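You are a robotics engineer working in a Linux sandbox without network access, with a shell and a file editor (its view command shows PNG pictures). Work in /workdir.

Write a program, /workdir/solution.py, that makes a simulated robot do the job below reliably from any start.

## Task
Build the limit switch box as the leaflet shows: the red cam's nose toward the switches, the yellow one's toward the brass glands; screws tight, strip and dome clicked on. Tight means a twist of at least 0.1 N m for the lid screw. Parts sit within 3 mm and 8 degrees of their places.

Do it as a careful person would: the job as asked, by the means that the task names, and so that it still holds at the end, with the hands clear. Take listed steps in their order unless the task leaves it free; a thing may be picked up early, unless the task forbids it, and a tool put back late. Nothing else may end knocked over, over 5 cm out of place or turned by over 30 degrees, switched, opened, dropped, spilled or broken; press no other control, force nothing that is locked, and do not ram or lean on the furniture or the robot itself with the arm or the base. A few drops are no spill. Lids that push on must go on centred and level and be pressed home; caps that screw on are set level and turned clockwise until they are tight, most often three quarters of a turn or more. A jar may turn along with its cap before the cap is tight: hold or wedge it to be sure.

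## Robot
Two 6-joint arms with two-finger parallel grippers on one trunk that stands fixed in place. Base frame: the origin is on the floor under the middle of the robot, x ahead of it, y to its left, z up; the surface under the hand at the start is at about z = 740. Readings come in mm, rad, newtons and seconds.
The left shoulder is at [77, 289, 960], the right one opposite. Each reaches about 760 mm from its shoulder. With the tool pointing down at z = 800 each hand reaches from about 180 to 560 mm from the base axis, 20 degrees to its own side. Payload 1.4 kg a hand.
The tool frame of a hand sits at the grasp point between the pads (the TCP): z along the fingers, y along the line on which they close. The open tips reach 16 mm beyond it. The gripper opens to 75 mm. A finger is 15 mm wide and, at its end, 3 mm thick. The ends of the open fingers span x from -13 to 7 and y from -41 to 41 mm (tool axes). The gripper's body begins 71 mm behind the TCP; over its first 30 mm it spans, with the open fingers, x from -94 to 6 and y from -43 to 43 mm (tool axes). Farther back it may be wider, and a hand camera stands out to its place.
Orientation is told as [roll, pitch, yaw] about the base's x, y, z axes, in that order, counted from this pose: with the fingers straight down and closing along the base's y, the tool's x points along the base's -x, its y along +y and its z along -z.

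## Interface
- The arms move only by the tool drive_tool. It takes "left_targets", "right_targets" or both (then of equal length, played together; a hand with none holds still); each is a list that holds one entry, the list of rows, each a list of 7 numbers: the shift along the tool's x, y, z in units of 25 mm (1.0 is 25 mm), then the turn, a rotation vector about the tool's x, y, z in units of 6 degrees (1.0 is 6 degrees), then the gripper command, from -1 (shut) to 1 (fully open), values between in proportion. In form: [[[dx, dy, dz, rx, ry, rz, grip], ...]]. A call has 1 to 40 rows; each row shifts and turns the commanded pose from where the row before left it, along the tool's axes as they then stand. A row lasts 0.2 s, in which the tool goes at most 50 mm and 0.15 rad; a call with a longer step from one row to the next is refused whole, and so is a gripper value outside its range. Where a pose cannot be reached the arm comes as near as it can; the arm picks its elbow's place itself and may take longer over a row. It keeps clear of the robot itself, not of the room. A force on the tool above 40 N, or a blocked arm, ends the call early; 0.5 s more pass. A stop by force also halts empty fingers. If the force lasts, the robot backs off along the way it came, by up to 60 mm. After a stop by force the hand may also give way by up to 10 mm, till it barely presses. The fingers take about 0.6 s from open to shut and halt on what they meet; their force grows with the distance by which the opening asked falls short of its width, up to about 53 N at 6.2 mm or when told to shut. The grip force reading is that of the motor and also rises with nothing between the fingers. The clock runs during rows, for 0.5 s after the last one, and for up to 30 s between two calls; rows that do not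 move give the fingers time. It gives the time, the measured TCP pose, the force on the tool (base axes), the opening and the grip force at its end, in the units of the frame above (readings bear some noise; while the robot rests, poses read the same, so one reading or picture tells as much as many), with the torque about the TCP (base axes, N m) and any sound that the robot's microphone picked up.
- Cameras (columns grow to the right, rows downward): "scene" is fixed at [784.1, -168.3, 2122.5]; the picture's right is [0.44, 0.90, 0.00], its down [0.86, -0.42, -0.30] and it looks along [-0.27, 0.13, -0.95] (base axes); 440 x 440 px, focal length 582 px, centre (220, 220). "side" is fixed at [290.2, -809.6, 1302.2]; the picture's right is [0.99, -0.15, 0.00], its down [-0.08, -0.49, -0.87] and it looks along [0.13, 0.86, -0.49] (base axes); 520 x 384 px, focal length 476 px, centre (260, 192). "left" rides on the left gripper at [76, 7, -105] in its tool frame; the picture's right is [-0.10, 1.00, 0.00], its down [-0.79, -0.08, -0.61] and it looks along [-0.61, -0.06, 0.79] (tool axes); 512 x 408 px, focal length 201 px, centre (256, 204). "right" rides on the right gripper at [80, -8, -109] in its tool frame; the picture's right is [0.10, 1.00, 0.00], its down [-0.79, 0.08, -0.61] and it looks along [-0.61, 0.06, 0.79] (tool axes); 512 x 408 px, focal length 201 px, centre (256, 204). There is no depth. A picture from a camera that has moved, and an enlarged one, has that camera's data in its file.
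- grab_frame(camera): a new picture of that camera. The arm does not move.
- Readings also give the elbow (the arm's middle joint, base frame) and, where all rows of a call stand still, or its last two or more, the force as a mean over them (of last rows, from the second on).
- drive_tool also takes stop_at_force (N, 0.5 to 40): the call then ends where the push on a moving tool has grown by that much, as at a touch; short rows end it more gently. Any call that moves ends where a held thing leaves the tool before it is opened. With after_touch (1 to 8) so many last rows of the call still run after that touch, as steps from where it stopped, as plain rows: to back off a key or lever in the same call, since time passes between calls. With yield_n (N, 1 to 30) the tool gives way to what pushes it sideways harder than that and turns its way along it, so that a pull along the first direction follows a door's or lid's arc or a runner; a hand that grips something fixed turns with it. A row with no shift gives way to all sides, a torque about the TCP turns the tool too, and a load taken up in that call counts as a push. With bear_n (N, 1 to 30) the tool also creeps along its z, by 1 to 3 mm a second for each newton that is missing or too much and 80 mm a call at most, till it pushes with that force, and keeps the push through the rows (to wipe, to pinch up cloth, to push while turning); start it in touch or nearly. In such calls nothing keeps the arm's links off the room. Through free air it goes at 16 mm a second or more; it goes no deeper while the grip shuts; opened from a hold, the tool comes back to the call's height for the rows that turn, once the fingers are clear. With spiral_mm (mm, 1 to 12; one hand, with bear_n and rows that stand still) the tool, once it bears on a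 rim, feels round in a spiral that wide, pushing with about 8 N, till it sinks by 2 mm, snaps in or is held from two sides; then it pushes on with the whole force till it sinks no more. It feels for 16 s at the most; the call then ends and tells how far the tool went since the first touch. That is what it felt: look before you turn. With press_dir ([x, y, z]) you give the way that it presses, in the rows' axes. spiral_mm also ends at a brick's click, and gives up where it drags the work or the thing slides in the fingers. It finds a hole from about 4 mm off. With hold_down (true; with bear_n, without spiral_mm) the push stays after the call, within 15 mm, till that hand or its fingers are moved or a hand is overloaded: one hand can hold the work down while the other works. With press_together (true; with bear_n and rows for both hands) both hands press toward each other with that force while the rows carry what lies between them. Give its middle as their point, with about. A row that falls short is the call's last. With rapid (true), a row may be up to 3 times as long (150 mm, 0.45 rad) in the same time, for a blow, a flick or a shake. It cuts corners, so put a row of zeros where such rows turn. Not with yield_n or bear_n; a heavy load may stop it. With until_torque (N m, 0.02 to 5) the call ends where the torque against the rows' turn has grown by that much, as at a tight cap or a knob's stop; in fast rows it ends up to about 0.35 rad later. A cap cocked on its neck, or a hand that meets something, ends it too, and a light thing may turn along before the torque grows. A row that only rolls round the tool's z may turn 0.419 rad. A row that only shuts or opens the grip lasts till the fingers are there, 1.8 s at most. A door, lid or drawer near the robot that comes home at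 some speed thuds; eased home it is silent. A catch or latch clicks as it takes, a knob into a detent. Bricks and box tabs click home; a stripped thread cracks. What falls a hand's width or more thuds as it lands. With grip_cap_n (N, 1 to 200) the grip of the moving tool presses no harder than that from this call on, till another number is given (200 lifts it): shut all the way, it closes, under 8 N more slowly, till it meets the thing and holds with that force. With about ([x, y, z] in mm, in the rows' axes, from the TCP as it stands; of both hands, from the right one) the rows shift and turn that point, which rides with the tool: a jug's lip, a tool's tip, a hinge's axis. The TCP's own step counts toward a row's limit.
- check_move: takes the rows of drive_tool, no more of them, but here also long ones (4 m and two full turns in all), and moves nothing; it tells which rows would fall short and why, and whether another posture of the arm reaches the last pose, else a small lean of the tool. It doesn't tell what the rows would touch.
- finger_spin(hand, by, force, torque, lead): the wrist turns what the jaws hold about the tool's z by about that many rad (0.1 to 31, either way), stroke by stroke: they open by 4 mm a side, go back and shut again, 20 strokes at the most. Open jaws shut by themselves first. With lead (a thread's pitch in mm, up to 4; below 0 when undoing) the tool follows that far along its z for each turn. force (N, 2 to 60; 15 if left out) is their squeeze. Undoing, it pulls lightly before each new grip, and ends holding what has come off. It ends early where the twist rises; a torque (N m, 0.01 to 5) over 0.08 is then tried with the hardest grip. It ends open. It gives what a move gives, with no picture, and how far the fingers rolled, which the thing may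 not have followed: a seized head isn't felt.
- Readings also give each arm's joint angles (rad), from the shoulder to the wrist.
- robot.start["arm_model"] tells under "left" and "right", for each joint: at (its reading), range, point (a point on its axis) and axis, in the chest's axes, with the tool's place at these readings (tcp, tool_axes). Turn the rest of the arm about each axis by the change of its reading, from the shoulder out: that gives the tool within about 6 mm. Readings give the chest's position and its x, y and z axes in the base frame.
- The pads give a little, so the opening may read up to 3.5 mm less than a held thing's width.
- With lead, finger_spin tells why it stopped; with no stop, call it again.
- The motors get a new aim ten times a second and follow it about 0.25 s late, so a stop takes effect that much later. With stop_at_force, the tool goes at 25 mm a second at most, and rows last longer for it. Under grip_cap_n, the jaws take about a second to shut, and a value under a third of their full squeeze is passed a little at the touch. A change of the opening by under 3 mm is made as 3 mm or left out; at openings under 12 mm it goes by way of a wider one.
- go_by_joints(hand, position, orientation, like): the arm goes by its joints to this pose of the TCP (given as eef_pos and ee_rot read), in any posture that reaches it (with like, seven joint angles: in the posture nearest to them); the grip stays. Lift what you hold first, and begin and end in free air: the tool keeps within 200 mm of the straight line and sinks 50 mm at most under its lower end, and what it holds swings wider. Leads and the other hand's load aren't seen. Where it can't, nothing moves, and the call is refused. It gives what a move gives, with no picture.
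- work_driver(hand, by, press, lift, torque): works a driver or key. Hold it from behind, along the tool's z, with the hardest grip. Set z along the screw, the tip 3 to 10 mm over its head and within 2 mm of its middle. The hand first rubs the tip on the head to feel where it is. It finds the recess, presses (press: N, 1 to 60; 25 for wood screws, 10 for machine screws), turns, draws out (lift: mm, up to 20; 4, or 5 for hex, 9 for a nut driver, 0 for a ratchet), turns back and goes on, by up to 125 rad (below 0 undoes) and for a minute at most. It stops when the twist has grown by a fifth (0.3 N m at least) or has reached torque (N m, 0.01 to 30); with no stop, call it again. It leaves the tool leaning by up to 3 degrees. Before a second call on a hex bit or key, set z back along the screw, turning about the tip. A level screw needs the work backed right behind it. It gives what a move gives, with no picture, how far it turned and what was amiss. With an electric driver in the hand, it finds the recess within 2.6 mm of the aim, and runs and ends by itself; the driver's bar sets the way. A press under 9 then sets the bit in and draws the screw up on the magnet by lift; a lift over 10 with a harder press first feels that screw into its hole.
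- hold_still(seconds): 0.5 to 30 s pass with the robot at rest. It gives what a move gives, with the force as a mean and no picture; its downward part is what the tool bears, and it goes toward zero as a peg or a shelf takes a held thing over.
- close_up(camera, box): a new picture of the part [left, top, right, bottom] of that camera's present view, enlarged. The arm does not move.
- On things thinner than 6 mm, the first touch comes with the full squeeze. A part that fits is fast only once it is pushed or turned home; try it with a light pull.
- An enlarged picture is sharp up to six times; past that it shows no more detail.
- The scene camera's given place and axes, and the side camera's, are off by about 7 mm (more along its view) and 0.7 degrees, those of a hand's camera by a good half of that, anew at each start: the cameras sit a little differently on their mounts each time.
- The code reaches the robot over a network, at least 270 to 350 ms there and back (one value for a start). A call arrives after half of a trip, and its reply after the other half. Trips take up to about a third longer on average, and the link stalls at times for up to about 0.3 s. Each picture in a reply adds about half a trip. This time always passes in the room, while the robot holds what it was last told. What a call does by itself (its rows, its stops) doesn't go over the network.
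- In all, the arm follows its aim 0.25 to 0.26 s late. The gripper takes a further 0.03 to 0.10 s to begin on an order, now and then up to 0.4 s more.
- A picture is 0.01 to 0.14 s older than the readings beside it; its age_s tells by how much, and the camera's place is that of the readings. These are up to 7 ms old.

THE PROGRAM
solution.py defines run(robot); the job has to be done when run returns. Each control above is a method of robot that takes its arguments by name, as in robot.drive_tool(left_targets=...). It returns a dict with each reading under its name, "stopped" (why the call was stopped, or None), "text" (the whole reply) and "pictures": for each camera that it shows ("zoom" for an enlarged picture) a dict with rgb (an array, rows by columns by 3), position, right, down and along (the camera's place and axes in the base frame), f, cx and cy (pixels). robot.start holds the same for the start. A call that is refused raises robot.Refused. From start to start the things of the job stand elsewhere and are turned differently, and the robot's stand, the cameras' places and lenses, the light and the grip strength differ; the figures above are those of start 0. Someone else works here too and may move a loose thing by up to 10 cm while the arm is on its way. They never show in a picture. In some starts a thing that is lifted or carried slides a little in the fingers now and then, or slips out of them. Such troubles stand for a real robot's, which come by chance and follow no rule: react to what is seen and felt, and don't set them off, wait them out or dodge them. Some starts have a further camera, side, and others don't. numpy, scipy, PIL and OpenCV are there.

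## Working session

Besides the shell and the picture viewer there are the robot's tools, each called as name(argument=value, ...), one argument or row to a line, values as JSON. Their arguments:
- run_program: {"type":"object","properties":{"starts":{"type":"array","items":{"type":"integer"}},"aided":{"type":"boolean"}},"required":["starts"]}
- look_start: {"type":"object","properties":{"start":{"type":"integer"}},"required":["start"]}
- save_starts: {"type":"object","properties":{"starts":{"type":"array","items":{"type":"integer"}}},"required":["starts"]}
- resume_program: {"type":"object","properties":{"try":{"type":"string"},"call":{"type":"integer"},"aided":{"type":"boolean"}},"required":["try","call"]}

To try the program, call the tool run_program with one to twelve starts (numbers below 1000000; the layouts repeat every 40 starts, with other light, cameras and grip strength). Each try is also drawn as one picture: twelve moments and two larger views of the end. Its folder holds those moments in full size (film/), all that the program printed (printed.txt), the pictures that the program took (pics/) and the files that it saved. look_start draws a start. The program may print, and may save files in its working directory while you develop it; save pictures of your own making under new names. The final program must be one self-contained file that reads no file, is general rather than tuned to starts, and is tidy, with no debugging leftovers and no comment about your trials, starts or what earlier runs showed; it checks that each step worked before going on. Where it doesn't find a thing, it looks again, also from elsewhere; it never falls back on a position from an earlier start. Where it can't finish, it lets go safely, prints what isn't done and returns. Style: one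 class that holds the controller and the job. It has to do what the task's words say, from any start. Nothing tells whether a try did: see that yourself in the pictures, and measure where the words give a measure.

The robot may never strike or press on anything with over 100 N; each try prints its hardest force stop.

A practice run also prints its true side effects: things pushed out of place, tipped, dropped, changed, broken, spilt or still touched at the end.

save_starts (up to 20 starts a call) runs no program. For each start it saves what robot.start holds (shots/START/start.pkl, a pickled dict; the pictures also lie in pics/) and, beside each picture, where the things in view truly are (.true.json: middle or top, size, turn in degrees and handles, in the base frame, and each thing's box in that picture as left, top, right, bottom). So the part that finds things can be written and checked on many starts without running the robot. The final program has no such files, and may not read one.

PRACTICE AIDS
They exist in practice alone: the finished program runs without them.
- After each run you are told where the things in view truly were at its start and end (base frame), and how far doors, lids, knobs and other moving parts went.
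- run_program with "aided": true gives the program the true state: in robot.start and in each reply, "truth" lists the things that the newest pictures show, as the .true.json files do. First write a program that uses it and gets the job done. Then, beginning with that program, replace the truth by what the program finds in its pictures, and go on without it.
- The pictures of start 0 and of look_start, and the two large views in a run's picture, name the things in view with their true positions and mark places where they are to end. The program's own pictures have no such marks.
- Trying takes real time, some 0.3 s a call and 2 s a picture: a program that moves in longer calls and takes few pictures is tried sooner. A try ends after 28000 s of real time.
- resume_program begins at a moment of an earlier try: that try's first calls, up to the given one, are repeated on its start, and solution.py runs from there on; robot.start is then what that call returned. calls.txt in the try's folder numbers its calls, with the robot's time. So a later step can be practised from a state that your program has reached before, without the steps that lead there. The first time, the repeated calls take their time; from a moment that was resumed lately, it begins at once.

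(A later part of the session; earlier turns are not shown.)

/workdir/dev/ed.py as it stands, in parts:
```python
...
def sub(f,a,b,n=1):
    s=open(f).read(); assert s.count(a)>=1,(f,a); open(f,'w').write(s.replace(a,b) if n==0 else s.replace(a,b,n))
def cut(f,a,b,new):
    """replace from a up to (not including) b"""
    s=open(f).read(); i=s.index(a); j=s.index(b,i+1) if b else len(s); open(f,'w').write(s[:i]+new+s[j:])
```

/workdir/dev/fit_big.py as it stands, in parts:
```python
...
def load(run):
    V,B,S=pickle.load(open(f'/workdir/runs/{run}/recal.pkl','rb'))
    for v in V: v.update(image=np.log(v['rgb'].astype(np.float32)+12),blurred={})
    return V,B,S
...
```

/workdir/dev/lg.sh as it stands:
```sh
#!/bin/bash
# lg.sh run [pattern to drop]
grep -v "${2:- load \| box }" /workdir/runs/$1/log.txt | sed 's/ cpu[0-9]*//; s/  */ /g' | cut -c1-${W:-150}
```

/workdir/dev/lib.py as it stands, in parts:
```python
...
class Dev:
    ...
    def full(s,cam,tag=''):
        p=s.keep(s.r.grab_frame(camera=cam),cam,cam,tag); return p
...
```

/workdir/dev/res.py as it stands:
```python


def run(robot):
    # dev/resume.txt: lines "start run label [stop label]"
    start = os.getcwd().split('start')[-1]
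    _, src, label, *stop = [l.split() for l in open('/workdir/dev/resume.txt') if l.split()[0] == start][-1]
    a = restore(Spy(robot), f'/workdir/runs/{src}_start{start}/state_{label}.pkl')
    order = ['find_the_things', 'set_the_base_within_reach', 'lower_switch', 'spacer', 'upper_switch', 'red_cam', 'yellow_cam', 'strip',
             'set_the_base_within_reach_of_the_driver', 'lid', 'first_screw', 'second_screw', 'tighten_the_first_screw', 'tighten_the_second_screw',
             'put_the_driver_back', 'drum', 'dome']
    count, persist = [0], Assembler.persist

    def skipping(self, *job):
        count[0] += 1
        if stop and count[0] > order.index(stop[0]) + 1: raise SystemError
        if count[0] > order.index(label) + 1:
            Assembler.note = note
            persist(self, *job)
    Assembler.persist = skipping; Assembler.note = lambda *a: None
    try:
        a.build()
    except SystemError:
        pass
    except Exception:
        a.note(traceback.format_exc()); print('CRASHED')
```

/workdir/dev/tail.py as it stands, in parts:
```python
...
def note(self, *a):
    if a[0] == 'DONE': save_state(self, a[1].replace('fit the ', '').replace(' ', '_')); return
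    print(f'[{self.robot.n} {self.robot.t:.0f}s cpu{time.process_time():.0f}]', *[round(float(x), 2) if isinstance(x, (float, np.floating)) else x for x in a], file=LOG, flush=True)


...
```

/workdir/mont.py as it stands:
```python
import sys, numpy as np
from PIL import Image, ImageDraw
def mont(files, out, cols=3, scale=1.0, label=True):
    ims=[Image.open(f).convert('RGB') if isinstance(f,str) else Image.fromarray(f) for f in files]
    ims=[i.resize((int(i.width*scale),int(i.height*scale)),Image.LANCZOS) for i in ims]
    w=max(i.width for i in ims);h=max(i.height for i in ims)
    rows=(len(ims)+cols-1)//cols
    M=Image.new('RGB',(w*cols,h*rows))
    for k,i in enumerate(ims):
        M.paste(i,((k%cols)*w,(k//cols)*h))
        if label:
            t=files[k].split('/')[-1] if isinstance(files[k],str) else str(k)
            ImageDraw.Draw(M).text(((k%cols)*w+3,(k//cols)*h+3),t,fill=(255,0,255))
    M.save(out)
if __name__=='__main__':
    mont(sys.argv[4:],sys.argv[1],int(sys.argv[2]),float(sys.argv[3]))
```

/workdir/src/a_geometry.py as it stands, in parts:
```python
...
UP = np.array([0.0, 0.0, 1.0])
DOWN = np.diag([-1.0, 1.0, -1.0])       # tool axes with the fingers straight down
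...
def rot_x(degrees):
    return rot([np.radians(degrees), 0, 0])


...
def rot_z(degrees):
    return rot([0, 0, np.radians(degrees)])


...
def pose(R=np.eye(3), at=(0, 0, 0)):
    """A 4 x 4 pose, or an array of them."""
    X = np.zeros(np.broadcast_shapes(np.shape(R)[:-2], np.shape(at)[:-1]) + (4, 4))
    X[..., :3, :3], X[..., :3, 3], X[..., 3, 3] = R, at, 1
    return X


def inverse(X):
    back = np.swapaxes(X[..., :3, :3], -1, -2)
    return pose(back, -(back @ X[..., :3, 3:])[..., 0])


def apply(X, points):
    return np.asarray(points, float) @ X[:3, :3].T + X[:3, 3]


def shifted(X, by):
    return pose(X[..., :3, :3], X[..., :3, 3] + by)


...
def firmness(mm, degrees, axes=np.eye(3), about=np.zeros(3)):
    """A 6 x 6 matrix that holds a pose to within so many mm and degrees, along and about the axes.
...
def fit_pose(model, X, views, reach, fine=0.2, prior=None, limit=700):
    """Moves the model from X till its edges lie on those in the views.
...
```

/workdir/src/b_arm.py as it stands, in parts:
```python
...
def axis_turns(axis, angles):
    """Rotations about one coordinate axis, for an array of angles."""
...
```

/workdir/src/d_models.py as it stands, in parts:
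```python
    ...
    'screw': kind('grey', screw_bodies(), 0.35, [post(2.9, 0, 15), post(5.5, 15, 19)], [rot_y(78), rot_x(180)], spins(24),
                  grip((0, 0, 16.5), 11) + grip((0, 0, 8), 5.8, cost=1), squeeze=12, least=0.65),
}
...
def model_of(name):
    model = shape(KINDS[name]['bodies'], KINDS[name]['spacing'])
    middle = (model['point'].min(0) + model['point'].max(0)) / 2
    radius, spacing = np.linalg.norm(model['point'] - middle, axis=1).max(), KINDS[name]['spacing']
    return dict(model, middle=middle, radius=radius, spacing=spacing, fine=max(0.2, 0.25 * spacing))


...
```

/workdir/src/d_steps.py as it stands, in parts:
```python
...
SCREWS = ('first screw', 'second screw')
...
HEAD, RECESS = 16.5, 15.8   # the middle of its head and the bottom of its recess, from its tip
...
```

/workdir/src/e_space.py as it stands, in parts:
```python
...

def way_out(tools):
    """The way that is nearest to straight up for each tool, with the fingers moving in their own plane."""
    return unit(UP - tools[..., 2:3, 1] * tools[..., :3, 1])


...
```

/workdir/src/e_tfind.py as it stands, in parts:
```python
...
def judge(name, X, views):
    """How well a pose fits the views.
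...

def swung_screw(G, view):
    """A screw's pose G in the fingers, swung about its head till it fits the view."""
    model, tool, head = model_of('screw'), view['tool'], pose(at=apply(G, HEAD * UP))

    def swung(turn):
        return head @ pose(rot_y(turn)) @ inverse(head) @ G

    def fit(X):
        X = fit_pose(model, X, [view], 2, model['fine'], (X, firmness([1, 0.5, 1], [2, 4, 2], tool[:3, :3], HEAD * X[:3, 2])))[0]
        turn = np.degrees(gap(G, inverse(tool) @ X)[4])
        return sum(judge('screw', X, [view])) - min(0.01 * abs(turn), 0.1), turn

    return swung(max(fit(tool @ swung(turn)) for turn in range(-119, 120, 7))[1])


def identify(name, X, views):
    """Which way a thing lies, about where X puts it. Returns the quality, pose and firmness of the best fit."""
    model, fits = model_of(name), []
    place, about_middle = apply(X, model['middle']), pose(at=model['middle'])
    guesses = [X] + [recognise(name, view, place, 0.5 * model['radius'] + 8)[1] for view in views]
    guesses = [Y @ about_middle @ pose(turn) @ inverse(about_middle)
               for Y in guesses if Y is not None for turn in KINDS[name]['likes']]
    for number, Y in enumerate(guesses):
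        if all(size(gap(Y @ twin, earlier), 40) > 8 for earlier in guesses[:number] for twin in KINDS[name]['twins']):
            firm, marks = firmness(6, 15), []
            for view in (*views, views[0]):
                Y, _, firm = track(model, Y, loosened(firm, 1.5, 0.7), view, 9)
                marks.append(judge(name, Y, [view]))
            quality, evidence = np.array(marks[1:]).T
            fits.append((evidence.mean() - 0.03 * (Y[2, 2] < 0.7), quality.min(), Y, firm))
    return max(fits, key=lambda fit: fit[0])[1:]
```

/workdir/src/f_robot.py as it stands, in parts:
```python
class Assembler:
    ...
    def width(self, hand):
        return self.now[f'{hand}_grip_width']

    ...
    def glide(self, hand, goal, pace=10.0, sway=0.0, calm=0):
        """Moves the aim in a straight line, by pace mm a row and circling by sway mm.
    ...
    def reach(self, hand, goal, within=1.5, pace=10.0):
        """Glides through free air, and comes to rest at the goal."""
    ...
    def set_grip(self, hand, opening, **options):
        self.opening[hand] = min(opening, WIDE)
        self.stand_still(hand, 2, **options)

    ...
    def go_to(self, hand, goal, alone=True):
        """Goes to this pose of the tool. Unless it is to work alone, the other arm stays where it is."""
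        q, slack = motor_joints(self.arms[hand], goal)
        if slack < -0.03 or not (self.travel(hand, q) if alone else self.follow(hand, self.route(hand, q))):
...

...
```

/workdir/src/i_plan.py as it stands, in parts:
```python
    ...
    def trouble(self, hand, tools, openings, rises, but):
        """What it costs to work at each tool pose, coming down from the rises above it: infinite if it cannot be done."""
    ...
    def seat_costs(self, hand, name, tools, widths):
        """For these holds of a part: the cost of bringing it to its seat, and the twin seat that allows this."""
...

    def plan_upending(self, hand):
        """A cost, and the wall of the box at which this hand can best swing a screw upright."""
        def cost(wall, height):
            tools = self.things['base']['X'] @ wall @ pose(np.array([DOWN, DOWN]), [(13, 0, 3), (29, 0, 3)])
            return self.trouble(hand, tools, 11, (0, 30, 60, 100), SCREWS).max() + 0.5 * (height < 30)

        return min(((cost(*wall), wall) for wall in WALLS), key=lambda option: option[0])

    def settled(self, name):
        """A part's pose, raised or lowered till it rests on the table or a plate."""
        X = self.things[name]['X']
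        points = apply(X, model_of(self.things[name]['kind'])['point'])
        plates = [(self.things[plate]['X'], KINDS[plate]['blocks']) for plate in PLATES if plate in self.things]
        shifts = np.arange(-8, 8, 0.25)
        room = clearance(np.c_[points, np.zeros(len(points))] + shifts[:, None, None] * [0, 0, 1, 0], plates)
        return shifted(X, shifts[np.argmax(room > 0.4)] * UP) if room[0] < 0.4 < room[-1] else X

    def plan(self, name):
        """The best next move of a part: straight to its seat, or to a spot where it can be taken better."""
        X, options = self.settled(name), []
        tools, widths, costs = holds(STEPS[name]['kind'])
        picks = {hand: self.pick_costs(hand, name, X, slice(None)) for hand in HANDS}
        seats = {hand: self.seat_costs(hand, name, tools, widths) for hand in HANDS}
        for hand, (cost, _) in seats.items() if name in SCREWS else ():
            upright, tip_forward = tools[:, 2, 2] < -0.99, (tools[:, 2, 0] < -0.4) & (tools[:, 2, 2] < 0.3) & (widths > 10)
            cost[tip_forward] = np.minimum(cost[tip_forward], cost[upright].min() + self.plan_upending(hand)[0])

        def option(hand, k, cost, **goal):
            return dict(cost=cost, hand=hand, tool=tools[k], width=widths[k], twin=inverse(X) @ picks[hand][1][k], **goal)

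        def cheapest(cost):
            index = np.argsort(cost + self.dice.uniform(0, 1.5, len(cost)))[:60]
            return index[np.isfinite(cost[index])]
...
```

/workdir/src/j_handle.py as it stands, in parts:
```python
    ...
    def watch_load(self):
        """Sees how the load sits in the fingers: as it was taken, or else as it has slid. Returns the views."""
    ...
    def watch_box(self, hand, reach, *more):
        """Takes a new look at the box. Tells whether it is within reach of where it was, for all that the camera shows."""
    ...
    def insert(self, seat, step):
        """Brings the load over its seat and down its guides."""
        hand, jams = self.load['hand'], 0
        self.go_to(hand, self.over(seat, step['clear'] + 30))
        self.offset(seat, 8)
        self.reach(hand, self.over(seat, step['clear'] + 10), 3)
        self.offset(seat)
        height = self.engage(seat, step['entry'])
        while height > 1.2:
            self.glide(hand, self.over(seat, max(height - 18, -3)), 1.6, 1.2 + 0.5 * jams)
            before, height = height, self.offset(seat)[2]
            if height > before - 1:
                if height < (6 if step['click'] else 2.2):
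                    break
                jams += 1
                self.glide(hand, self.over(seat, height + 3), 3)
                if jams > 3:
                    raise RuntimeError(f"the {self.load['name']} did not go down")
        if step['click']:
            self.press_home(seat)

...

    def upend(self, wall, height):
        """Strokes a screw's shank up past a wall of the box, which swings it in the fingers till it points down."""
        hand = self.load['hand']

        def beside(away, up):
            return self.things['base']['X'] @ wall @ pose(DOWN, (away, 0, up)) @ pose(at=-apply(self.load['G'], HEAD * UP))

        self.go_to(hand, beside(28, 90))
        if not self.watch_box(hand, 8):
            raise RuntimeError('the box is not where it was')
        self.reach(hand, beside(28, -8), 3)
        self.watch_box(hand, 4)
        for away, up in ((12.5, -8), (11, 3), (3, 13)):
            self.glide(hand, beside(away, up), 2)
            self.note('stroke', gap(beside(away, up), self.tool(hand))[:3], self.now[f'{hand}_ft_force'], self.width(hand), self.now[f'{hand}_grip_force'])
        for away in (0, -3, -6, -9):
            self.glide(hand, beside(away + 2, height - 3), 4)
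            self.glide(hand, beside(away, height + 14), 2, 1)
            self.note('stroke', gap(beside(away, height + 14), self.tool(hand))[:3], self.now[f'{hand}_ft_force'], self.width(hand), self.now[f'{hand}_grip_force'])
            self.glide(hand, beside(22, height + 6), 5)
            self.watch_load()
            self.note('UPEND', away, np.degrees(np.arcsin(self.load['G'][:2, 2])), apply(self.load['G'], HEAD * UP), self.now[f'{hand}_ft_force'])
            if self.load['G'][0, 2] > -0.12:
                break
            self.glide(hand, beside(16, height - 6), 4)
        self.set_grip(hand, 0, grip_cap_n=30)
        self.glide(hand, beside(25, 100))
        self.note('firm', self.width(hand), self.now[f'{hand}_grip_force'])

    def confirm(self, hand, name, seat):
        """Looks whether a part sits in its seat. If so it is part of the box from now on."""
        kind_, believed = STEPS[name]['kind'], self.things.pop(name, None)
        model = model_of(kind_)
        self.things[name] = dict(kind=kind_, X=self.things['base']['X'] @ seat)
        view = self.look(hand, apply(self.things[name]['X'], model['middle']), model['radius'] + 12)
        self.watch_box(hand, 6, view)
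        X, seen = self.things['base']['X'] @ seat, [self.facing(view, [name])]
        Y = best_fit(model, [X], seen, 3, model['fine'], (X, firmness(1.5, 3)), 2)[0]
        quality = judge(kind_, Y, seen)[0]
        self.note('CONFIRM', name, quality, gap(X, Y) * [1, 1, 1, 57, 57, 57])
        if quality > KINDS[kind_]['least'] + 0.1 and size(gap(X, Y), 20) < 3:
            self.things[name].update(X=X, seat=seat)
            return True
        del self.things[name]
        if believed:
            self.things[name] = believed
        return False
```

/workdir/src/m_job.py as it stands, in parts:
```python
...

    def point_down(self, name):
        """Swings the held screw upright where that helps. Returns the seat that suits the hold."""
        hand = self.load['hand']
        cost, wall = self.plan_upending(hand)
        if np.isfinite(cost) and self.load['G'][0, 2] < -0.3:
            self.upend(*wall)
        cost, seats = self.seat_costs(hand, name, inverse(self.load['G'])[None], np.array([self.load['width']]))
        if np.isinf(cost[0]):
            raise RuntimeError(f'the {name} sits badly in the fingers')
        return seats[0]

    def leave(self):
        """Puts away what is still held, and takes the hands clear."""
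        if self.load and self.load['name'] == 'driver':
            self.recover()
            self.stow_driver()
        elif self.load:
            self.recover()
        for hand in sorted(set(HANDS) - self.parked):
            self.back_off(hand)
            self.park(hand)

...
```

```bash
cd /workdir; sed -n 1,140p src/a_geometry.py
```

```text
import functools
import itertools

import cv2
import numpy as np
from scipy.optimize import least_squares
from scipy.sparse.csgraph import dijkstra

HANDS = ('left', 'right')
BOTH = (-1, 1)
TABLE = 740.0
UP = np.array([0.0, 0.0, 1.0])
DOWN = np.diag([-1.0, 1.0, -1.0])       # tool axes with the fingers straight down


# ---------------------------------------------------------------- poses

def rot(vector):
    return cv2.Rodrigues(np.asarray(vector, float))[0]


def rot_x(degrees):
    return rot([np.radians(degrees), 0, 0])


def rot_y(degrees):
    return rot([0, np.radians(degrees), 0])


def rot_z(degrees):
    return rot([0, 0, np.radians(degrees)])


def rotvec(R):
    """Rotation vector of a rotation matrix."""
    w = np.array([R[2, 1] - R[1, 2], R[0, 2] - R[2, 0], R[1, 0] - R[0, 1]]) / 2
    sine, cosine = np.linalg.norm(w), (np.trace(R[:3, :3]) - 1) / 2
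    if cosine < -0.99:
        return cv2.Rodrigues(np.ascontiguousarray(R[:3, :3]))[0].ravel()
    return w * (np.arctan2(sine, cosine) / sine if sine > 1e-9 else 1.0)


def pose(R=np.eye(3), at=(0, 0, 0)):
    """A 4 x 4 pose, or an array of them."""
    X = np.zeros(np.broadcast_shapes(np.shape(R)[:-2], np.shape(at)[:-1]) + (4, 4))
    X[..., :3, :3], X[..., :3, 3], X[..., 3, 3] = R, at, 1
    return X


def inverse(X):
    back = np.swapaxes(X[..., :3, :3], -1, -2)
    return pose(back, -(back @ X[..., :3, 3:])[..., 0])


def apply(X, points):
    return np.asarray(points, float) @ X[:3, :3].T + X[:3, 3]


def shifted(X, by):
    return pose(X[..., :3, :3], X[..., :3, 3] + by)


def nudged(X, step):
    """X shifted by step[:3] and turned about its own origin by step[3:], in the outer axes."""
    return pose(rot(step[3:]) @ X[:3, :3], X[:3, 3] + step[:3])


def gap(X, Y):
    """The step that nudges X into Y."""
    return np.r_[Y[:3, 3] - X[:3, 3], rotvec(Y[:3, :3] @ X[:3, :3].T)]


def size(step, lever):
    """How far a step moves a point that lies lever mm from the origin, roughly."""
    return float(np.linalg.norm(np.r_[step[:3], lever * step[3:]]))


def firmness(mm, degrees, axes=np.eye(3), about=np.zeros(3)):
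    """A 6 x 6 matrix that holds a pose to within so many mm and degrees, along and about the axes.

    The mm hold for the point to which about leads from the pose's origin.
    """
    J = np.kron(np.eye(2), axes.T)
    J[:3, 3:] = cross(about, axes.T)
    return J.T @ np.diag(np.r_[mm * np.ones(3), np.radians(degrees) * np.ones(3)] ** -2) @ J


def loosened(firm, mm, degrees):
    """A firmness, after errors of so many mm and degrees have been added."""
    return np.linalg.inv(np.linalg.inv(firm) + np.linalg.inv(firmness(mm, degrees)))


def unit(v):
    v = np.asarray(v, float)
    return v / np.maximum(np.linalg.norm(v, axis=-1, keepdims=True), 1e-12)


def cross(a, b):
    return np.stack([a[..., 1] * b[..., 2] - a[..., 2] * b[..., 1],
                     a[..., 2] * b[..., 0] - a[..., 0] * b[..., 2],
                     a[..., 0] * b[..., 1] - a[..., 1] * b[..., 0]], -1)


def angle(a, b):
    """Angle between two directions, in degrees."""
    return float(np.degrees(np.arccos(np.clip(unit(a) @ unit(b), -1, 1))))


def swing(a, b):
    """The shortest rotation that takes direction a to direction b."""
    axis = cross(unit(a), unit(b))
    if np.linalg.norm(axis) < 1e-9:
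        axis = cross(unit(a), unit([0.3, 0.5, 0.7]))
    return rot(unit(axis) * np.radians(angle(a, b)))


def heading(X):
    return float(np.degrees(np.arctan2(X[1, 0], X[0, 0])))


# ---------------------------------------------------------------- shapes

def ring(radius, x=0.0, y=0.0, n=24):
    a = np.arange(n) * 2 * np.pi / n
    return np.c_[x + radius * np.cos(a), y + radius * np.sin(a)]


def rect(half_x, half_y, x=0.0, y=0.0, corner=0.0, n=5):
    signs = [(1, 1), (-1, 1), (-1, -1), (1, -1)]
    if corner == 0:
        return np.array(signs) * [half_x, half_y] + [x, y]
    points = []
    for k, (sx, sy) in enumerate(signs):
        a = (k + np.linspace(0, 1, n)) * np.pi / 2
        points.append(np.c_[x + sx * (half_x - corner) + corner * np.cos(a),
                            y + sy * (half_y - corner) + corner * np.sin(a)])
    return np.vstack(points)


def loft(*levels, colour=None, at=None, weight=1.0):
```

```bash
cd /workdir/dev; cat > /tmp/e.py <<'E'
from ed import *
cut('src/d_steps.py','WALLS = ','TRIES = ','''SWING = np.array([(-20, 25.9, 112), (0, 29.9, 112), (15, 33.8, 110), (30, 37.8, 107), (45, 40.7, 104), (60, 42.8, 101),
                  (78, 43.9, 96.7)])    # a screw that leans so far against the lid's boss has its head at this radius and height
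''')
cut('src/e_tfind.py','def swung_screw','def identify','''def swung_screw(G, view):
    """A screw's pose G in the fingers, swung about its head till it fits the view."""
    model, tool = model_of('screw'), view['tool']

    def fit(X):
        X = fit_pose(model, X, [view], 2, model['fine'], (X, firmness([1, 0.5, 1], [2, 4, 2], tool[:3, :3], HEAD * X[:3, 2])))[0]
        lean = leaning(inverse(tool) @ X)
        return sum(judge('screw', X, [view])) - min(0.01 * abs(lean - leaning(G)), 0.1), lean

    return leant(G, max(fit(tool @ leant(G, leaning(G) + turn)) for turn in range(-119, 120, 7))[1])


''')
sub('src/e_space.py','def way_out(','''def leaning(G):
    """By how many degrees a screw at G in the tool's frame points away from the camera's side."""
    return np.degrees(np.arctan2(G[..., 0, 2], -G[..., 2, 2]))


def leant(G, lean):
    """A screw's pose G, swung about its head to this lean."""
    head = pose(at=apply(G, HEAD * UP))
    return head @ pose(axis_turns(1, np.radians(leaning(G) - lean))) @ inverse(head) @ G


def way_out(''')
cut('src/i_plan.py','    def plan_upending','    def settled','''    def plan_lean(self, hand, name, G):
        """A cost, and the lean in the fingers with which a screw goes best to its seat, give or take 5 degrees."""
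        leans = np.arange(-20, 21, 5)
        costs = self.seat_costs(hand, name, inverse(leant(G, leans)), np.full(len(leans), 10))[0]
        costs = (costs[:-2] + costs[1:-1] + costs[2:]) / 3
        return costs.min(), leans[1 + costs.argmin()]

''')
cut('src/i_plan.py',"            upright, tip_forward","\n        def option",'''            swings = (np.abs(leaning(inverse(tools))) < 80) & (widths > 10)
            cost[swings] = np.minimum(cost[swings], 0.5 + self.plan_lean(hand, name, pose(rot_x(180), (HEAD + 11) * UP))[0])
''')
cut('src/j_handle.py','    def upend','    def confirm','''    def swing_screw(self, lean):
        """Strokes the held screw against the lid's boss, which swings it in the fingers to this lean."""
        hand, side = self.load['hand'], np.sign(lean - leaning(self.load['G']))
        first, last = -side * leaning(self.load['G']), -side * lean
        hold = pose(rot_z(90 - 90 * side) @ DOWN) @ pose(at=-apply(self.load['G'], HEAD * UP))
        frames = pose(axis_turns(2, np.radians(np.arange(0, 360, 15))))
        frame = frames[self.trouble(hand, self.things['base']['X'] @ frames @ shifted(hold, (40, 0, 112)), 11, (0, 50), SCREWS).argmin()]

        def at(slant, outward, upward=0):
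            radius, height = (np.interp(slant, SWING[:, 0], SWING[:, column]) for column in (1, 2))
            return self.things['base']['X'] @ frame @ shifted(hold, (radius + outward, 0, height + upward))

        self.go_to(hand, at(first, 7, 50))
        if not self.watch_box(hand, 8):
            raise RuntimeError('the box is not where it was')
        self.reach(hand, at(first, 7, 6), 2)
        self.watch_box(hand, 4)
        self.glide(hand, at(first, 4), 3)
        for slant in np.arange(first, max(last, 25), -15):
            self.glide(hand, at(slant, -6), 2)
            self.note('stroke', slant, apply(inverse(self.things['base']['X'] @ frame) @ self.tool(hand) @ self.load['G'], HEAD * UP), self.now[f'{hand}_ft_force'], self.width(hand), self.now[f'{hand}_grip_force'])
        push = 2
        for _ in range(5):
            self.glide(hand, at(last, -push), 1.5)
            short = side * apply(inverse(self.tool(hand)), at(last, 0)[:3, 3])[0]
            self.note('push', push, short, apply(inverse(self.things['base']['X'] @ frame) @ self.tool(hand) @ self.load['G'], HEAD * UP), self.now[f'{hand}_ft_force'])
            if short < 0.6:
                break
            push += min(short + 0.5, 4)
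        self.glide(hand, at(last, 8), 4)
        self.glide(hand, at(last, 8, 40))
        self.watch_load()
        self.note('UPEND', lean, leaning(self.load['G']), apply(self.load['G'], HEAD * UP))

''')
cut('src/m_job.py','    def point_down','    def leave','''    def point_down(self, name):
        """Swings the held screw till it points along the fingers, and grips it hard. Returns the seat that suits the hold."""
        hand = self.load['hand']
        cost, lean = self.plan_lean(hand, name, self.load['G'])
        for _ in range(5):
            if np.isfinite(cost) and abs(leaning(self.load['G']) - lean) > 5:
                self.swing_screw(lean)
        self.set_grip(hand, 0, grip_cap_n=200)
        self.note('firm', self.width(hand), self.now[f'{hand}_grip_force'])
        cost, seats = self.seat_costs(hand, name, inverse(self.load['G'])[None], np.array([self.load['width']]))
        if np.isinf(cost[0]):
            raise RuntimeError(f'the {name} sits badly in the fingers')
        return seats[0]

''')
sub('src/d_models.py','squeeze=12, least','squeeze=6, least')
sub('src/j_handle.py',"if height < (6 if step['click'] else 2.2):","if height < (6 if step['click'] else 4 if self.load['name'] in SCREWS else 2.2):")
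E
cp /tmp/e.py e_tmp.py; python3 e_tmp.py; cd ..; grep -n "def axis_turns" -A12 src/*.py; sed -i 's/^def run(robot):\n    # dev/XX/' dev/res.py; sed -i '1s/.*/TRIES = 2/' dev/res.py; head -3 dev/res.py; ./build.sh res
```

```text
src/b_arm.py:27:def axis_turns(axis, angles):
src/b_arm.py-28-    """Rotations about one coordinate axis, for an array of angles."""
src/b_arm.py-29-    R = np.zeros(np.shape(angles) + (3, 3))
src/b_arm.py-30-    i, j = (axis + 1) % 3, (axis + 2) % 3
src/b_arm.py-31-    R[..., axis, axis] = 1
src/b_arm.py-32-    R[..., i, i] = R[..., j, j] = np.cos(angles)
src/b_arm.py-33-    R[..., j, i] = np.sin(angles)
src/b_arm.py-34-    R[..., i, j] = -R[..., j, i]
src/b_arm.py-35-    return R
src/b_arm.py-36-
src/b_arm.py-37-
src/b_arm.py-38-def forward(arm, q):
src/b_arm.py-39-    """Tool poses and the places of shoulder, elbow, wrist pitch and wrist, for joint angles q."""
TRIES = 2

def run(robot):
```

resume_program(
  try="031_start22",
  call=486,
)

```text
start 22: the program ran to its end; ended at 1792 s after 419 calls; force stops 0; side effects: sb screw0 is still touched; picture: runs/034_start22/film.png
truly, at the start (base frame, mm): switch box base middle [476.0, 29.0, 796.0], turned -87.0 degrees; micro switch middle [348.0, 231.0, 753.0], turned -110.0 degrees; micro switch middle [296.0, 193.0, 753.0], turned -85.0 degrees; switch spacer middle [311.0, 150.0, 751.0], turned 116.0 degrees; red cam middle [206.0, 78.0, 748.0], turned -37.0 degrees; yellow cam middle [407.0, 198.0, 756.0], turned 141.0 degrees; switch box lid middle [487.0, -291.0, 777.0], turned -85.0 degrees; beacon drum middle [383.0, -362.0, 760.0], turned -52.0 degrees; terminal strip middle [380.0, -98.0, 748.0], turned 134.0 degrees; lid screw middle [578.0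, -377.0, 744.0], turned -88.0 degrees; clear dome middle [360.0, -470.0, 755.0], turned -36.0 degrees; electric cross screwdriver middle [484.0, 210.0, 899.0], turned -85.0 degrees; way bar (green end pushed in: it drives in; red: o middle [479.0, 210.0, 848.0], slid to 5.0 (shut -5.0, open 5.0); electric cross screwdriver shaft middle [485.0, 210.0, 795.0], turned to 0.0 degrees (shut 0.0, open 360.0); leaflet middle [697.0, -122.0, 873.0], turned -85.0 degrees
truly, at the end (base frame, mm): switch box base middle [356.0, 27.0, 796.0], turned -155.0 degrees; micro switch middle [353.0, 171.0, 753.0], turned -80.0 degrees; switch box lid middle [357.0, 25.0, 816.0], turned -155.0 degrees; beacon drum middle [383.0, -362.0, 760.0], turned -52.0 degrees; lid screw middle [331.0, 9.0, 889.0], turned 94.0 degrees; lid screw middle [286.0, -9.0, 793.0], turned 132.0 degrees; clear dome middle [360.0, -470.0, 755.0], turned -36.0 degrees; electric cross screwdriver middle [484.0, 210.0, 899.0], turned -85.0 degrees; way bar (green end pushed in: it drives in; red: o middle [479.0, 210.0, 848.0], slid to 5.0 (shut -5.0, open 5.0); leaflet middle [697.0, -122.0, 873.0], turned -85.0 degrees
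truly, parts that move: way bar (green end pushed in: it drives in; red: o slides from -5 (shut) to 5 (open) mm: 5 at the start, 5 to 5 on the way, 5 at the end; electric cross screwdriver shaft turns from 0 (shut) to 360 (open) degrees: 0 at the start, 0 to 0 on the way, 0 at the end
Mishap: the right hand did not get where it should
Mishap: the second screw sits badly in the fingers
Mishap: the second screw sits badly in the fingers
Stopped, as it went wrong 2 times. Not done: fit the second screw; tighten the first screw; tighten the second screw; put the driver back; fit the drum; fit the dome
```

```bash
cd /workdir; W=130 dev/lg.sh 034_start22 " load \| box \| watch \| sag " | head -120
```

```text
[0 0s] PLAN first screw right 3.17 False 11.0 75.0
 [10] drive_tool {'grip_cap_n': 6} None 
[10 985s] grip first screw 10.0 11.0 10.1 [-1.37 0.19 -1. ]
[21 1010s] stroke 74.7 [41.98 -0.24 97.2 ] [-0.5, -2.4, -0.4] 10.0 10.5
[22 1011s] stroke 59.7 [ 41.6 -0.83 100.06] [-0.3, -1.3, -0.5] 10.0 10.5
[23 1013s] stroke 44.7 [ 41.21 -2.01 102.24] [-1.0, -1.8, -0.6] 10.0 10.6
[24 1014s] stroke 29.7 [ 40.07 -2.38 104.38] [0.3, -1.1, -0.9] 9.6 32.1
[25 1016s] push 2 7.01 [ 39.91 -2.12 107.5 ] [0.8, -1.3, 0.5]
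[26 1018s] push 6 0.96 [ 33.72 -1.14 112.19] [1.0, -0.8, 0.5]
[27 1019s] push 7.46 0.96 [ 33.72 -1.18 112.2 ] [0.2, -2.4, 0.8]
[28 1020s] push 8.93 0.72 [ 33.48 -1.23 112.2 ] [-0.6, -1.5, 0.4]
[29 1021s] push 10.14 0.63 [ 33.42 -1.23 112.24] [0.1, -2.2, 0.8]
[32 1025s] SLID [ 0.47 0.11 -0.49 -0.31 -5.23 -0.66]
[32 1025s] UPEND 10 68.87 [ 1.08 -0.1 12.9 ]
[39 1044s] stroke 68.87 [42.31 -0.07 99.26] [-2.5, -1.1, -0.2] 9.6 32.3
[40 1045s] stroke 53.87 [ 42.36 0.11 101.21] [-1.4, -0.6, -0.3] 9.6 31.8
[41 1047s] stroke 38.87 [ 42.28 0.61 103.43] [-2.7, -0.8, -0.3] 9.6 32.4
[42 1049s] push 2 5.43 [ 38.32 -0.15 110.42] [-1.9, -1.0, 0.8]
[43 1050s] push 6 2.9 [ 35.79 -0.74 111.72] [-2.4, -2.2, 0.2]
[44 1052s] push 9.4 2.38 [ 35.4 -0.47 112.39] [-1.4, -1.3, 1.1]
[45 1053s] push 12.28 2.04 [ 35.16 -0.51 112.61] [-2.3, -0.6, 0.8]
[46 1055s] push 14.82 1.88 [ 35.07 -0.45 112.78] [-3.5, -2.5, 1.0]
[49 1059s] UPEND 10 70.37 [ 0.77 -0.02 13.34]
[56 1073s] stroke 70.37 [42.19 -0.56 98.51] [-4.9, -3.7, -0.7] 9.6 31.3
[57 1074s] stroke 55.37 [ 42.13 0.26 100.51] [-0.6, -1.2, 0.5] 9.6 32.2
[58 1076s] stroke 40.37 [ 41.97 0.6 104.95] [-1.5, -1.8, -0.1] 9.6 31.9
[59 1078s] stroke 25.37 [ 41.58 0.82 107.47] [-2.9, -0.8, -0.5] 9.6 32.0
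[60 1079s] push 2 3.43 [ 36.24 0.15 111.03] [-1.4, -0.6, -0.3]
[61 1080s] push 5.93 2.94 [ 35.87 0.3 111.26] [-2.2, -1.3, -0.5]
[62 1082s] push 9.37 2.22 [ 35.22 0.37 112.49] [-2.2, -1.9, 0.2]
[63 1084s] push 12.1 1.88 [ 34.96 0.57 112.81] [-2.7, -1.9, 1.8]
[64 1085s] push 14.47 -11.96 [ 20.63 -2.53 113.4 ] [-0.8, -0.3, -0.5]
[67 1089s] UPEND 10 73.13 [ 0.79 -0.01 13.33]
[75 1110s] stroke 73.13 [ 41.74 2.17 102.47] [-0.9, -2.1, 0.4] 9.6 32.4
[76 1112s] stroke 58.13 [ 41.64 2.39 105.2 ] [-0.4, -1.7, -0.2] 9.6 31.9
[77 1113s] stroke 43.13 [ 40.23 2.51 108.31] [0.4, -1.2, 0.8] 9.6 32.5
[78 1115s] stroke 28.13 [ 34.59 2.97 112.07] [0.6, -0.9, 0.0] 9.6 32.1
[79 1117s] push 2 -1.5 [ 31.05 3.77 115.01] [-0.7, -1.3, -0.5]
[82 1120s] UPEND 10 74.03 [ 0.84 -0.07 13.21]
[87 1137s] MISHAP the right hand did not get where it should
[96 1159s] lower 5 5.76 [0.2, 0.0, 0.4]
[97 1160s] lower 2 3.02 [-1.6, 0.3, 1.1]
[98 1162s] lower -1 -0.66 [0.0, 0.4, -0.1]
[99 1164s] lower -4 -2.68 [-1.5, -0.2, 1.2]
[100 1165s] lower -7 -2.86 [-0.8, -0.7, 3.9]
[108 1179s] inspect first screw 0.94 [ 366.25 -309.75 751.89] -158.96 77.99
[108 1179s] PLAN first screw right 3.12 False 11.0 75.0
 [117] drive_tool {'grip_cap_n': 6} None 
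[117 1202s] grip first screw 10.4 11.0 5.1 [-1.11 0.56 -1.2 ]
[126 1220s] stroke 74.88 [42.5 -0.44 97.75] [-3.6, -3.0, 0.0] 10.4 4.7
[127 1221s] stroke 59.88 [41.79 -0.2 99.61] [-1.7, -0.9, 0.3] 10.4 4.2
[128 1222s] stroke 44.88 [ 40.3 -0.57 104.1 ] [-3.2, -2.0, 0.0] 10.4 4.6
[129 1224s] stroke 29.88 [ 36.89 -1.21 108.26] [-1.2, -0.6, 0.2] 10.4 4.4
[130 1226s] push 2 1.67 [ 34.25 -1.58 111.2 ] [-1.4, -0.6, -0.3]
[131 1227s] push 4.17 -1.25 [ 31.3 -2. 112.03] [1.5, 1.5, -0.9]
[134 1231s] UPEND 10 10.84 [ 0.75 0.05 13.16]
 [135] drive_tool {'grip_cap_n': 200} None 
[135 1233s] firm 9.6 51.6
[138 1240s] OFFSET [ 0.13 -0.56 56.33 -0.7 0.26 -0.31] [-0.9, 0.5, 0.3]
[141 1245s] OFFSET [ 0.27 -2.55 36.16 -0.55 0.13 0. ] [-0.9, -0.5, 0.7]
[144 1250s] OFFSET [ 0.42 -0.68 13.83 -0.29 -0.49 0.14] [0.1, 2.0, 0.1]
[148 1258s] OFFSET [0.37 1.16 5.28 0.03 0.53 0.08] [0.1, -0.6, 0.2]
[150 1263s] SLID [ 7.04 -0.18 1.86 0.45 19.95 0.1 ]
[151 1263s] OFFSET [-1.17 0.87 1.97 0.67 1.05 0.22] [-1.2, -1.4, 1.0]
[154 1266s] OFFSET [-1.18 1.03 2.06 0.97 0.97 0.13] [-0.2, -0.1, 2.0]
[159 1272s] CONFIRM first screw 1.06 [ 0.27 -0.02 0.65 0.56 0.32 -0.49]
[159 1272s] STATE first_screw
[159 1272s] PLAN second screw right 35.78 True 11.0 27.0
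 [169] drive_tool {'grip_cap_n': 6} None 
[169 1301s] grip second screw 10.0 11.0 6.9 [-1.05 -0.05 -1.43]
[177 1320s] lower 5 5.15 [-0.5, -0.2, 0.7]
[178 1321s] lower 2 2.79 [0.0, 0.5, 0.7]
[179 1323s] lower -1 0.28 [-0.7, 0.3, -0.3]
[180 1324s] lower -4 -2.53 [-0.2, 0.2, 2.0]
[181 1326s] lower -7 -3.51 [-1.3, 0.5, 3.1]
[189 1338s] inspect second screw 0.9 [ 398.07 -323.54 750.33] 145.9 79.18
[189 1338s] PLAN second screw right 8.15 True 11.0 3.0
 [198] drive_tool {'grip_cap_n': 6} None 
[198 1360s] grip second screw 10.0 11.0 10.1 [-0.28 1.02 -0.35]
[206 1383s] lower 5 5.69 [0.2, 0.4, 0.6]
[207 1384s] lower 2 3.01 [-0.8, 0.4, 0.6]
[208 1386s] lower -1 -0.7 [0.6, -0.8, -0.1]
[209 1388s] lower -4 -2.35 [0.0, -0.1, 1.6]
[210 1389s] lower -7 -2.85 [-2.2, 0.1, 4.1]
[218 1403s] inspect second screw 0.83 [ 365.54 -160.2 743.83] -2.67 78.32
[218 1403s] PLAN second screw left 3.21 False 11.0 45.0
 [232] drive_tool {'grip_cap_n': 6} None 
[232 1445s] grip second screw 9.6 11.0 27.0 [ 0.44 1.56 -1.29]
[243 1469s] stroke 44.54 [ 37.94 0.86 104.77] [-0.6, 0.1, 0.3] 9.6 26.6
[244 1471s] stroke 29.54 [ 36.93 0.56 107.08] [-2.5, 0.0, -0.2] 9.6 26.9
[245 1473s] push 2 5.67 [ 34.88 0.35 113.24] [-1.4, -0.4, 0.3]
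[246 1474s] push 6 1.41 [ 30.58 0.23 114.67] [-1.6, -0.6, -0.1]
[247 1476s] push 7.91 0.98 [ 30.17 0.2 114.68] [-1.1, 0.1, -0.1]
[248 1477s] push 9.39 0.95 [ 30.17 0.09 114.71] [-2.0, -0.4, 0.5]
[249 1478s] push 10.85 0.49 [ 29.75 -0.01 114.72] [-1.9, -0.4, 0.9]
[252 1482s] UPEND -5 44.31 [ 3.89 -0.12 12.68]
[260 1500s] stroke 44.31 [ 37.73 1.42 106.11] [-1.2, 1.1, 0.6] 9.6 26.7
[261 1502s] stroke 29.31 [ 37.06 1.04 108.75] [-1.8, 0.8, -0.5] 9.6 26.6
[262 1504s] push 2 4.01 [ 33.12 1.14 113.69] [-1.7, -0.6, 0.7]
[263 1505s] push 6 1.73 [ 30.84 1.12 114.22] [-2.9, -0.5, -0.5]
[264 1506s] push 8.23 1.52 [ 30.65 1.1 114.34] [-1.8, -0.6, 0.2]
[265 1508s] push 10.25 1.25 [ 30.45 1.14 114.66] [-2.8, -0.8, -0.2]
[266 1509s] push 12.0 0.99 [ 30.23 0.95 114.98] [-3.3, 0.1, 0.0]
[269 1514s] UPEND -5 44.0 [ 4.14 -0.08 12.24]
[276 1528s] stroke 44.0 [ 37.19 1.94 105.9 ] [-0.7, 0.3, -0.4] 9.6 26.6
[277 1530s] stroke 29.0 [ 36.92 1.24 107.95] [-2.7, -0.3, -0.9] 9.6 26.6
[278 1532s] push 2 5.82 [ 34.95 1.24 113.34] [-1.9, 0.1, 0.9]
[279 1533s] push 6 1.05 [ 30.15 1.23 115.26] [-2.5, -0.6, -0.2]
[280 1535s] push 7.55 0.81 [ 29.91 1.18 115.07] [-2.8, -0.9, 0.3]
[281 1536s] push 8.87 0.61 [ 29.75 1.16 115.2 ] [-2.2, -0.7, 0.2]
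[282 1537s] push 9.98 0.46 [ 29.61 1.04 115.3 ] [-2.6, -0.8, 0.0]
[285 1541s] UPEND -5 41.57 [ 4.01 -0.08 12.43]
[293 1559s] stroke 41.57 [ 36.69 4.13 109.13] [-1.0, 0.8, -0.1] 9.6 26.6
[294 1560s] stroke 26.57 [ 36.12 3.79 110.91] [0.6, -0.7, -0.4] 9.6 26.6
[295 1562s] push 2 1.4 [ 30.41 3.63 115.27] [-0.7, 0.0, -0.8]
[296 1564s] push 3.9 1.24 [ 30.27 3.47 115.69] [-1.4, -0.4, 0.3]
[297 1565s] push 5.63 -0.07 [ 28.96 3.36 117.31] [-1.7, 0.5, 1.1]
[300 1569s] UPEND -5 41.91 [ 4.03 -0.1 12.46]
[308 1587s] stroke 41.91 [ 36.96 4.69 109.27] [-1.8, 1.3, 0.4] 9.6 27.1
[309 1588s] stroke 26.91 [ 36.77 3.95 111.92] [-1.9, 0.0, 0.1] 9.6 26.7
```

```bash
cd /workdir; ls -l --time-style=full-iso runs/034_start22/views | awk '{print $7,$9}' | sed -n '2p;20p;60p;100p;140p;$p'; grep -o "^\[[0-9]* [0-9]*s cpu[0-9]*" runs/034_start22/log.txt | sed -n '2p;$p'; W=130 dev/lg.sh 034_start22 " load \| box \| watch \| sag \| stroke\| push\|lower" | tail -22; du -sh runs; df -h /workdir | tail -1
```

```text
01:19:23.617988246 0003.pkl
01:25:51.230515523 0092.pkl
01:32:53.981065445 0227.pkl
01:44:26.691832316 0409.pkl
01:44:49.056818743 0418.pkl
[3 967s cpu1
[419 1791s cpu36
 [232] drive_tool {'grip_cap_n': 6} None 
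[232 1445s] grip second screw 9.6 11.0 27.0 [ 0.44 1.56 -1.29]
[252 1482s] UPEND -5 44.31 [ 3.89 -0.12 12.68]
[269 1514s] UPEND -5 44.0 [ 4.14 -0.08 12.24]
[285 1541s] UPEND -5 41.57 [ 4.01 -0.08 12.43]
[300 1569s] UPEND -5 41.91 [ 4.03 -0.1 12.46]
[313 1594s] UPEND -5 42.28 [ 3.99 -0.08 12.49]
 [314] drive_tool {'grip_cap_n': 200} None 
[314 1596s] firm 9.4 57.7
[314 1596s] MISHAP the second screw sits badly in the fingers
[335 1641s] inspect second screw 0.9 [364.4 336.19 742.77] 128.46 77.35
[335 1641s] PLAN second screw left 2.33 False 11.0 75.0
 [344] drive_tool {'grip_cap_n': 6} None 
[344 1663s] grip second screw 9.6 11.0 26.8 [-0.86 -0.07 -0.54]
[362 1695s] UPEND 0 75.94 [-0.41 0.11 12.57]
[376 1718s] UPEND 0 77.86 [-0.35 0.1 12.53]
[390 1741s] UPEND 0 80.04 [-0.3 0.12 12.4 ]
[404 1764s] UPEND 0 83.0 [-0.34 0.12 12.46]
[418 1789s] UPEND 0 83.23 [-0.28 0.11 12.38]
 [419] drive_tool {'grip_cap_n': 200} None 
[419 1791s] firm 9.4 57.4
[419 1791s] MISHAP the second screw sits badly in the fingers
2.1G	runs
/dev/vda        252G  3.7G   78G   5% /
```

```bash
cd /workdir; grep -h "left the tool" runs/031_start*/log.txt | head -3; for s in 0 5 17 22; do grep -A3 " sag " runs/031_start$s/log.txt | grep " load " | sed 's/.*load //; s/\[.*//' | tr '\n' ';'; echo; done; ls runs | head -20; ls *.png /tmp/*.png 2>/dev/null | head -40; ls runs/001*/pics runs/002*/pics | head -40
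```

```text
   [257] drive_tool {} stopped in row 5 (left hand): the held thing left the tool; the commanded pose is now the measured one stopped in row 5 (left hand): the held thing left the tool; the commanded pose is now the measured one
   [354] drive_tool {} stopped in row 5 (left hand): the held thing left the tool; the commanded pose is now the measured one stopped in row 5 (left hand): the held thing left the tool; the commanded pose is now the measured one
base 0.85 1.03 ;base 1.01 1.0 ;base 1.03 1.03 ;base 1.0 1.0 ;base 1.05 1.05 ;base 0.98 0.98 ;base 1.02 1.02 ;base 0.98 0.98 ;base 0.94 1.03 ;base 1.01 1.01 ;
base 1.04 1.03 ;base 1.02 1.02 ;lower switch 1.1 1.11 ;lower switch 1.09 1.09 ;spacer 0.82 0.82 ;spacer 0.95 0.95 ;spacer 0.97 0.97 ;spacer 0.99 0.99 ;upper switch 1.2 1.2 ;upper switch 1.2 1.2 ;red cam 1.16 1.16 ;red cam 1.13 1.13 ;yellow cam 1.19 1.2 ;yellow cam 1.07 1.07 ;strip 1.09 1.09 ;strip 1.12 1.12 ;strip 1.12 1.12 ;strip 0.54 1.12 ;strip 0.43 1.08 ;strip 1.11 1.13 ;strip 1.13 1.15 ;
base 1.06 1.06 ;base 1.06 1.06 ;lower switch 1.16 1.17 ;lower switch 1.19 1.19 ;spacer 0.97 0.97 ;spacer 1.07 1.07 ;upper switch 1.18 1.18 ;upper switch 1.18 1.18 ;red cam 1.18 1.18 ;red cam 1.16 1.16 ;yellow cam 1.2 1.2 ;yellow cam 1.22 1.22 ;yellow cam 1.18 1.19 ;yellow cam 1.21 1.21 ;strip 1.2 1.2 ;strip 1.14 1.13 ;lid 1.1 1.1 ;lid 1.01 1.01 ;first screw 0.67 0.97 ;first screw 0.98 0.98 ;first screw 0.96 0.96 ;first screw 1.02 1.02 ;first screw 1.1 1.1 ;first screw 1.14 1.14 ;second screw 1.01 1.05 ;second screw 1.03 1.03 ;driver 0.92 1.01 ;
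base 1.09 1.09 ;base 1.12 1.12 ;lower switch 1.07 1.07 ;lower switch 1.05 1.05 ;spacer 1.02 1.02 ;spacer 1.05 1.05 ;red cam 1.03 1.05 ;red cam 1.09 1.09 ;red cam 1.15 1.15 ;red cam 1.15 1.16 ;yellow cam 1.2 1.2 ;yellow cam 1.19 1.19 ;strip 1.11 1.11 ;strip 1.15 1.16 ;lid 0.9 0.9 ;lid 0.89 0.89 ;first screw 1.06 1.07 ;first screw 1.05 1.04 ;first screw 1.04 1.05 ;first screw 1.05 1.05 ;first screw 1.04 1.05 ;first screw 1.02 1.04 ;second screw 1.06 1.07 ;second screw 1.1 1.1 ;driver 1.07 1.07 ;
003_start0
004_start1
005_start0
005_start1
005_start11
005_start9
006_start35
006_start7
007_start10
007_start30
008_start22
008_start29
008_start5
009_start0
010_start0
010_start29
011_start0
011_start13
011_start15
011_start17
/tmp/a.png
/tmp/b.png
/tmp/m.png
/tmp/v.pngls: cannot access 'runs/001*/pics': No such file or directory
ls: cannot access 'runs/002*/pics': No such file or directory
```

```bash
cd /workdir; ls runs/003_start0 runs/003_start0/pics | head -60; grep -n -i "close_up" runs/003_start0/calls.txt | head -20 | cut -c1-120
```

```text
runs/003_start0:
base_left.png
base_scene.png
base_side.png
calls.txt
driver_side.png
film.png
leaf_scene.png
leaf_scene1.png
leaf_scene2.png
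leaf_side.png
lid_side.png
plate2_left.png
plate_left.png
printed.txt
solution.py
1:1 0.2 s close_up
2:2 0.8 s close_up
3:3 1.4 s close_up
4:4 1.9 s close_up
5:5 2.5 s close_up
6:6 3.1 s close_up
7:7 3.7 s close_up
8:8 4.3 s close_up
9:9 4.9 s close_up
10:10 5.5 s close_up
11:11 6.1 s close_upls: cannot access 'runs/003_start0/pics': No such file or directory
```

```bash
cd /workdir; ls runs/004_start1 runs/005_start0 | head -60
```

```text
runs/004_start1:
calls.txt
film.png
leaf00.png
leaf01.png
leaf02.png
leaf03.png
leaf04.png
leaf05.png
leaf06.png
leaf07.png
leaf08.png
leaf09.png
leaf10.png
leaf11.png
printed.txt
solution.py

runs/005_start0:
calls.txt
film.png
log.pkl
printed.txt
solution.py
```

```bash
cd /workdir; python3 mont.py /tmp/m.png 4 0.7 runs/004_start1/leaf*.png
```

```text
(no output)
```

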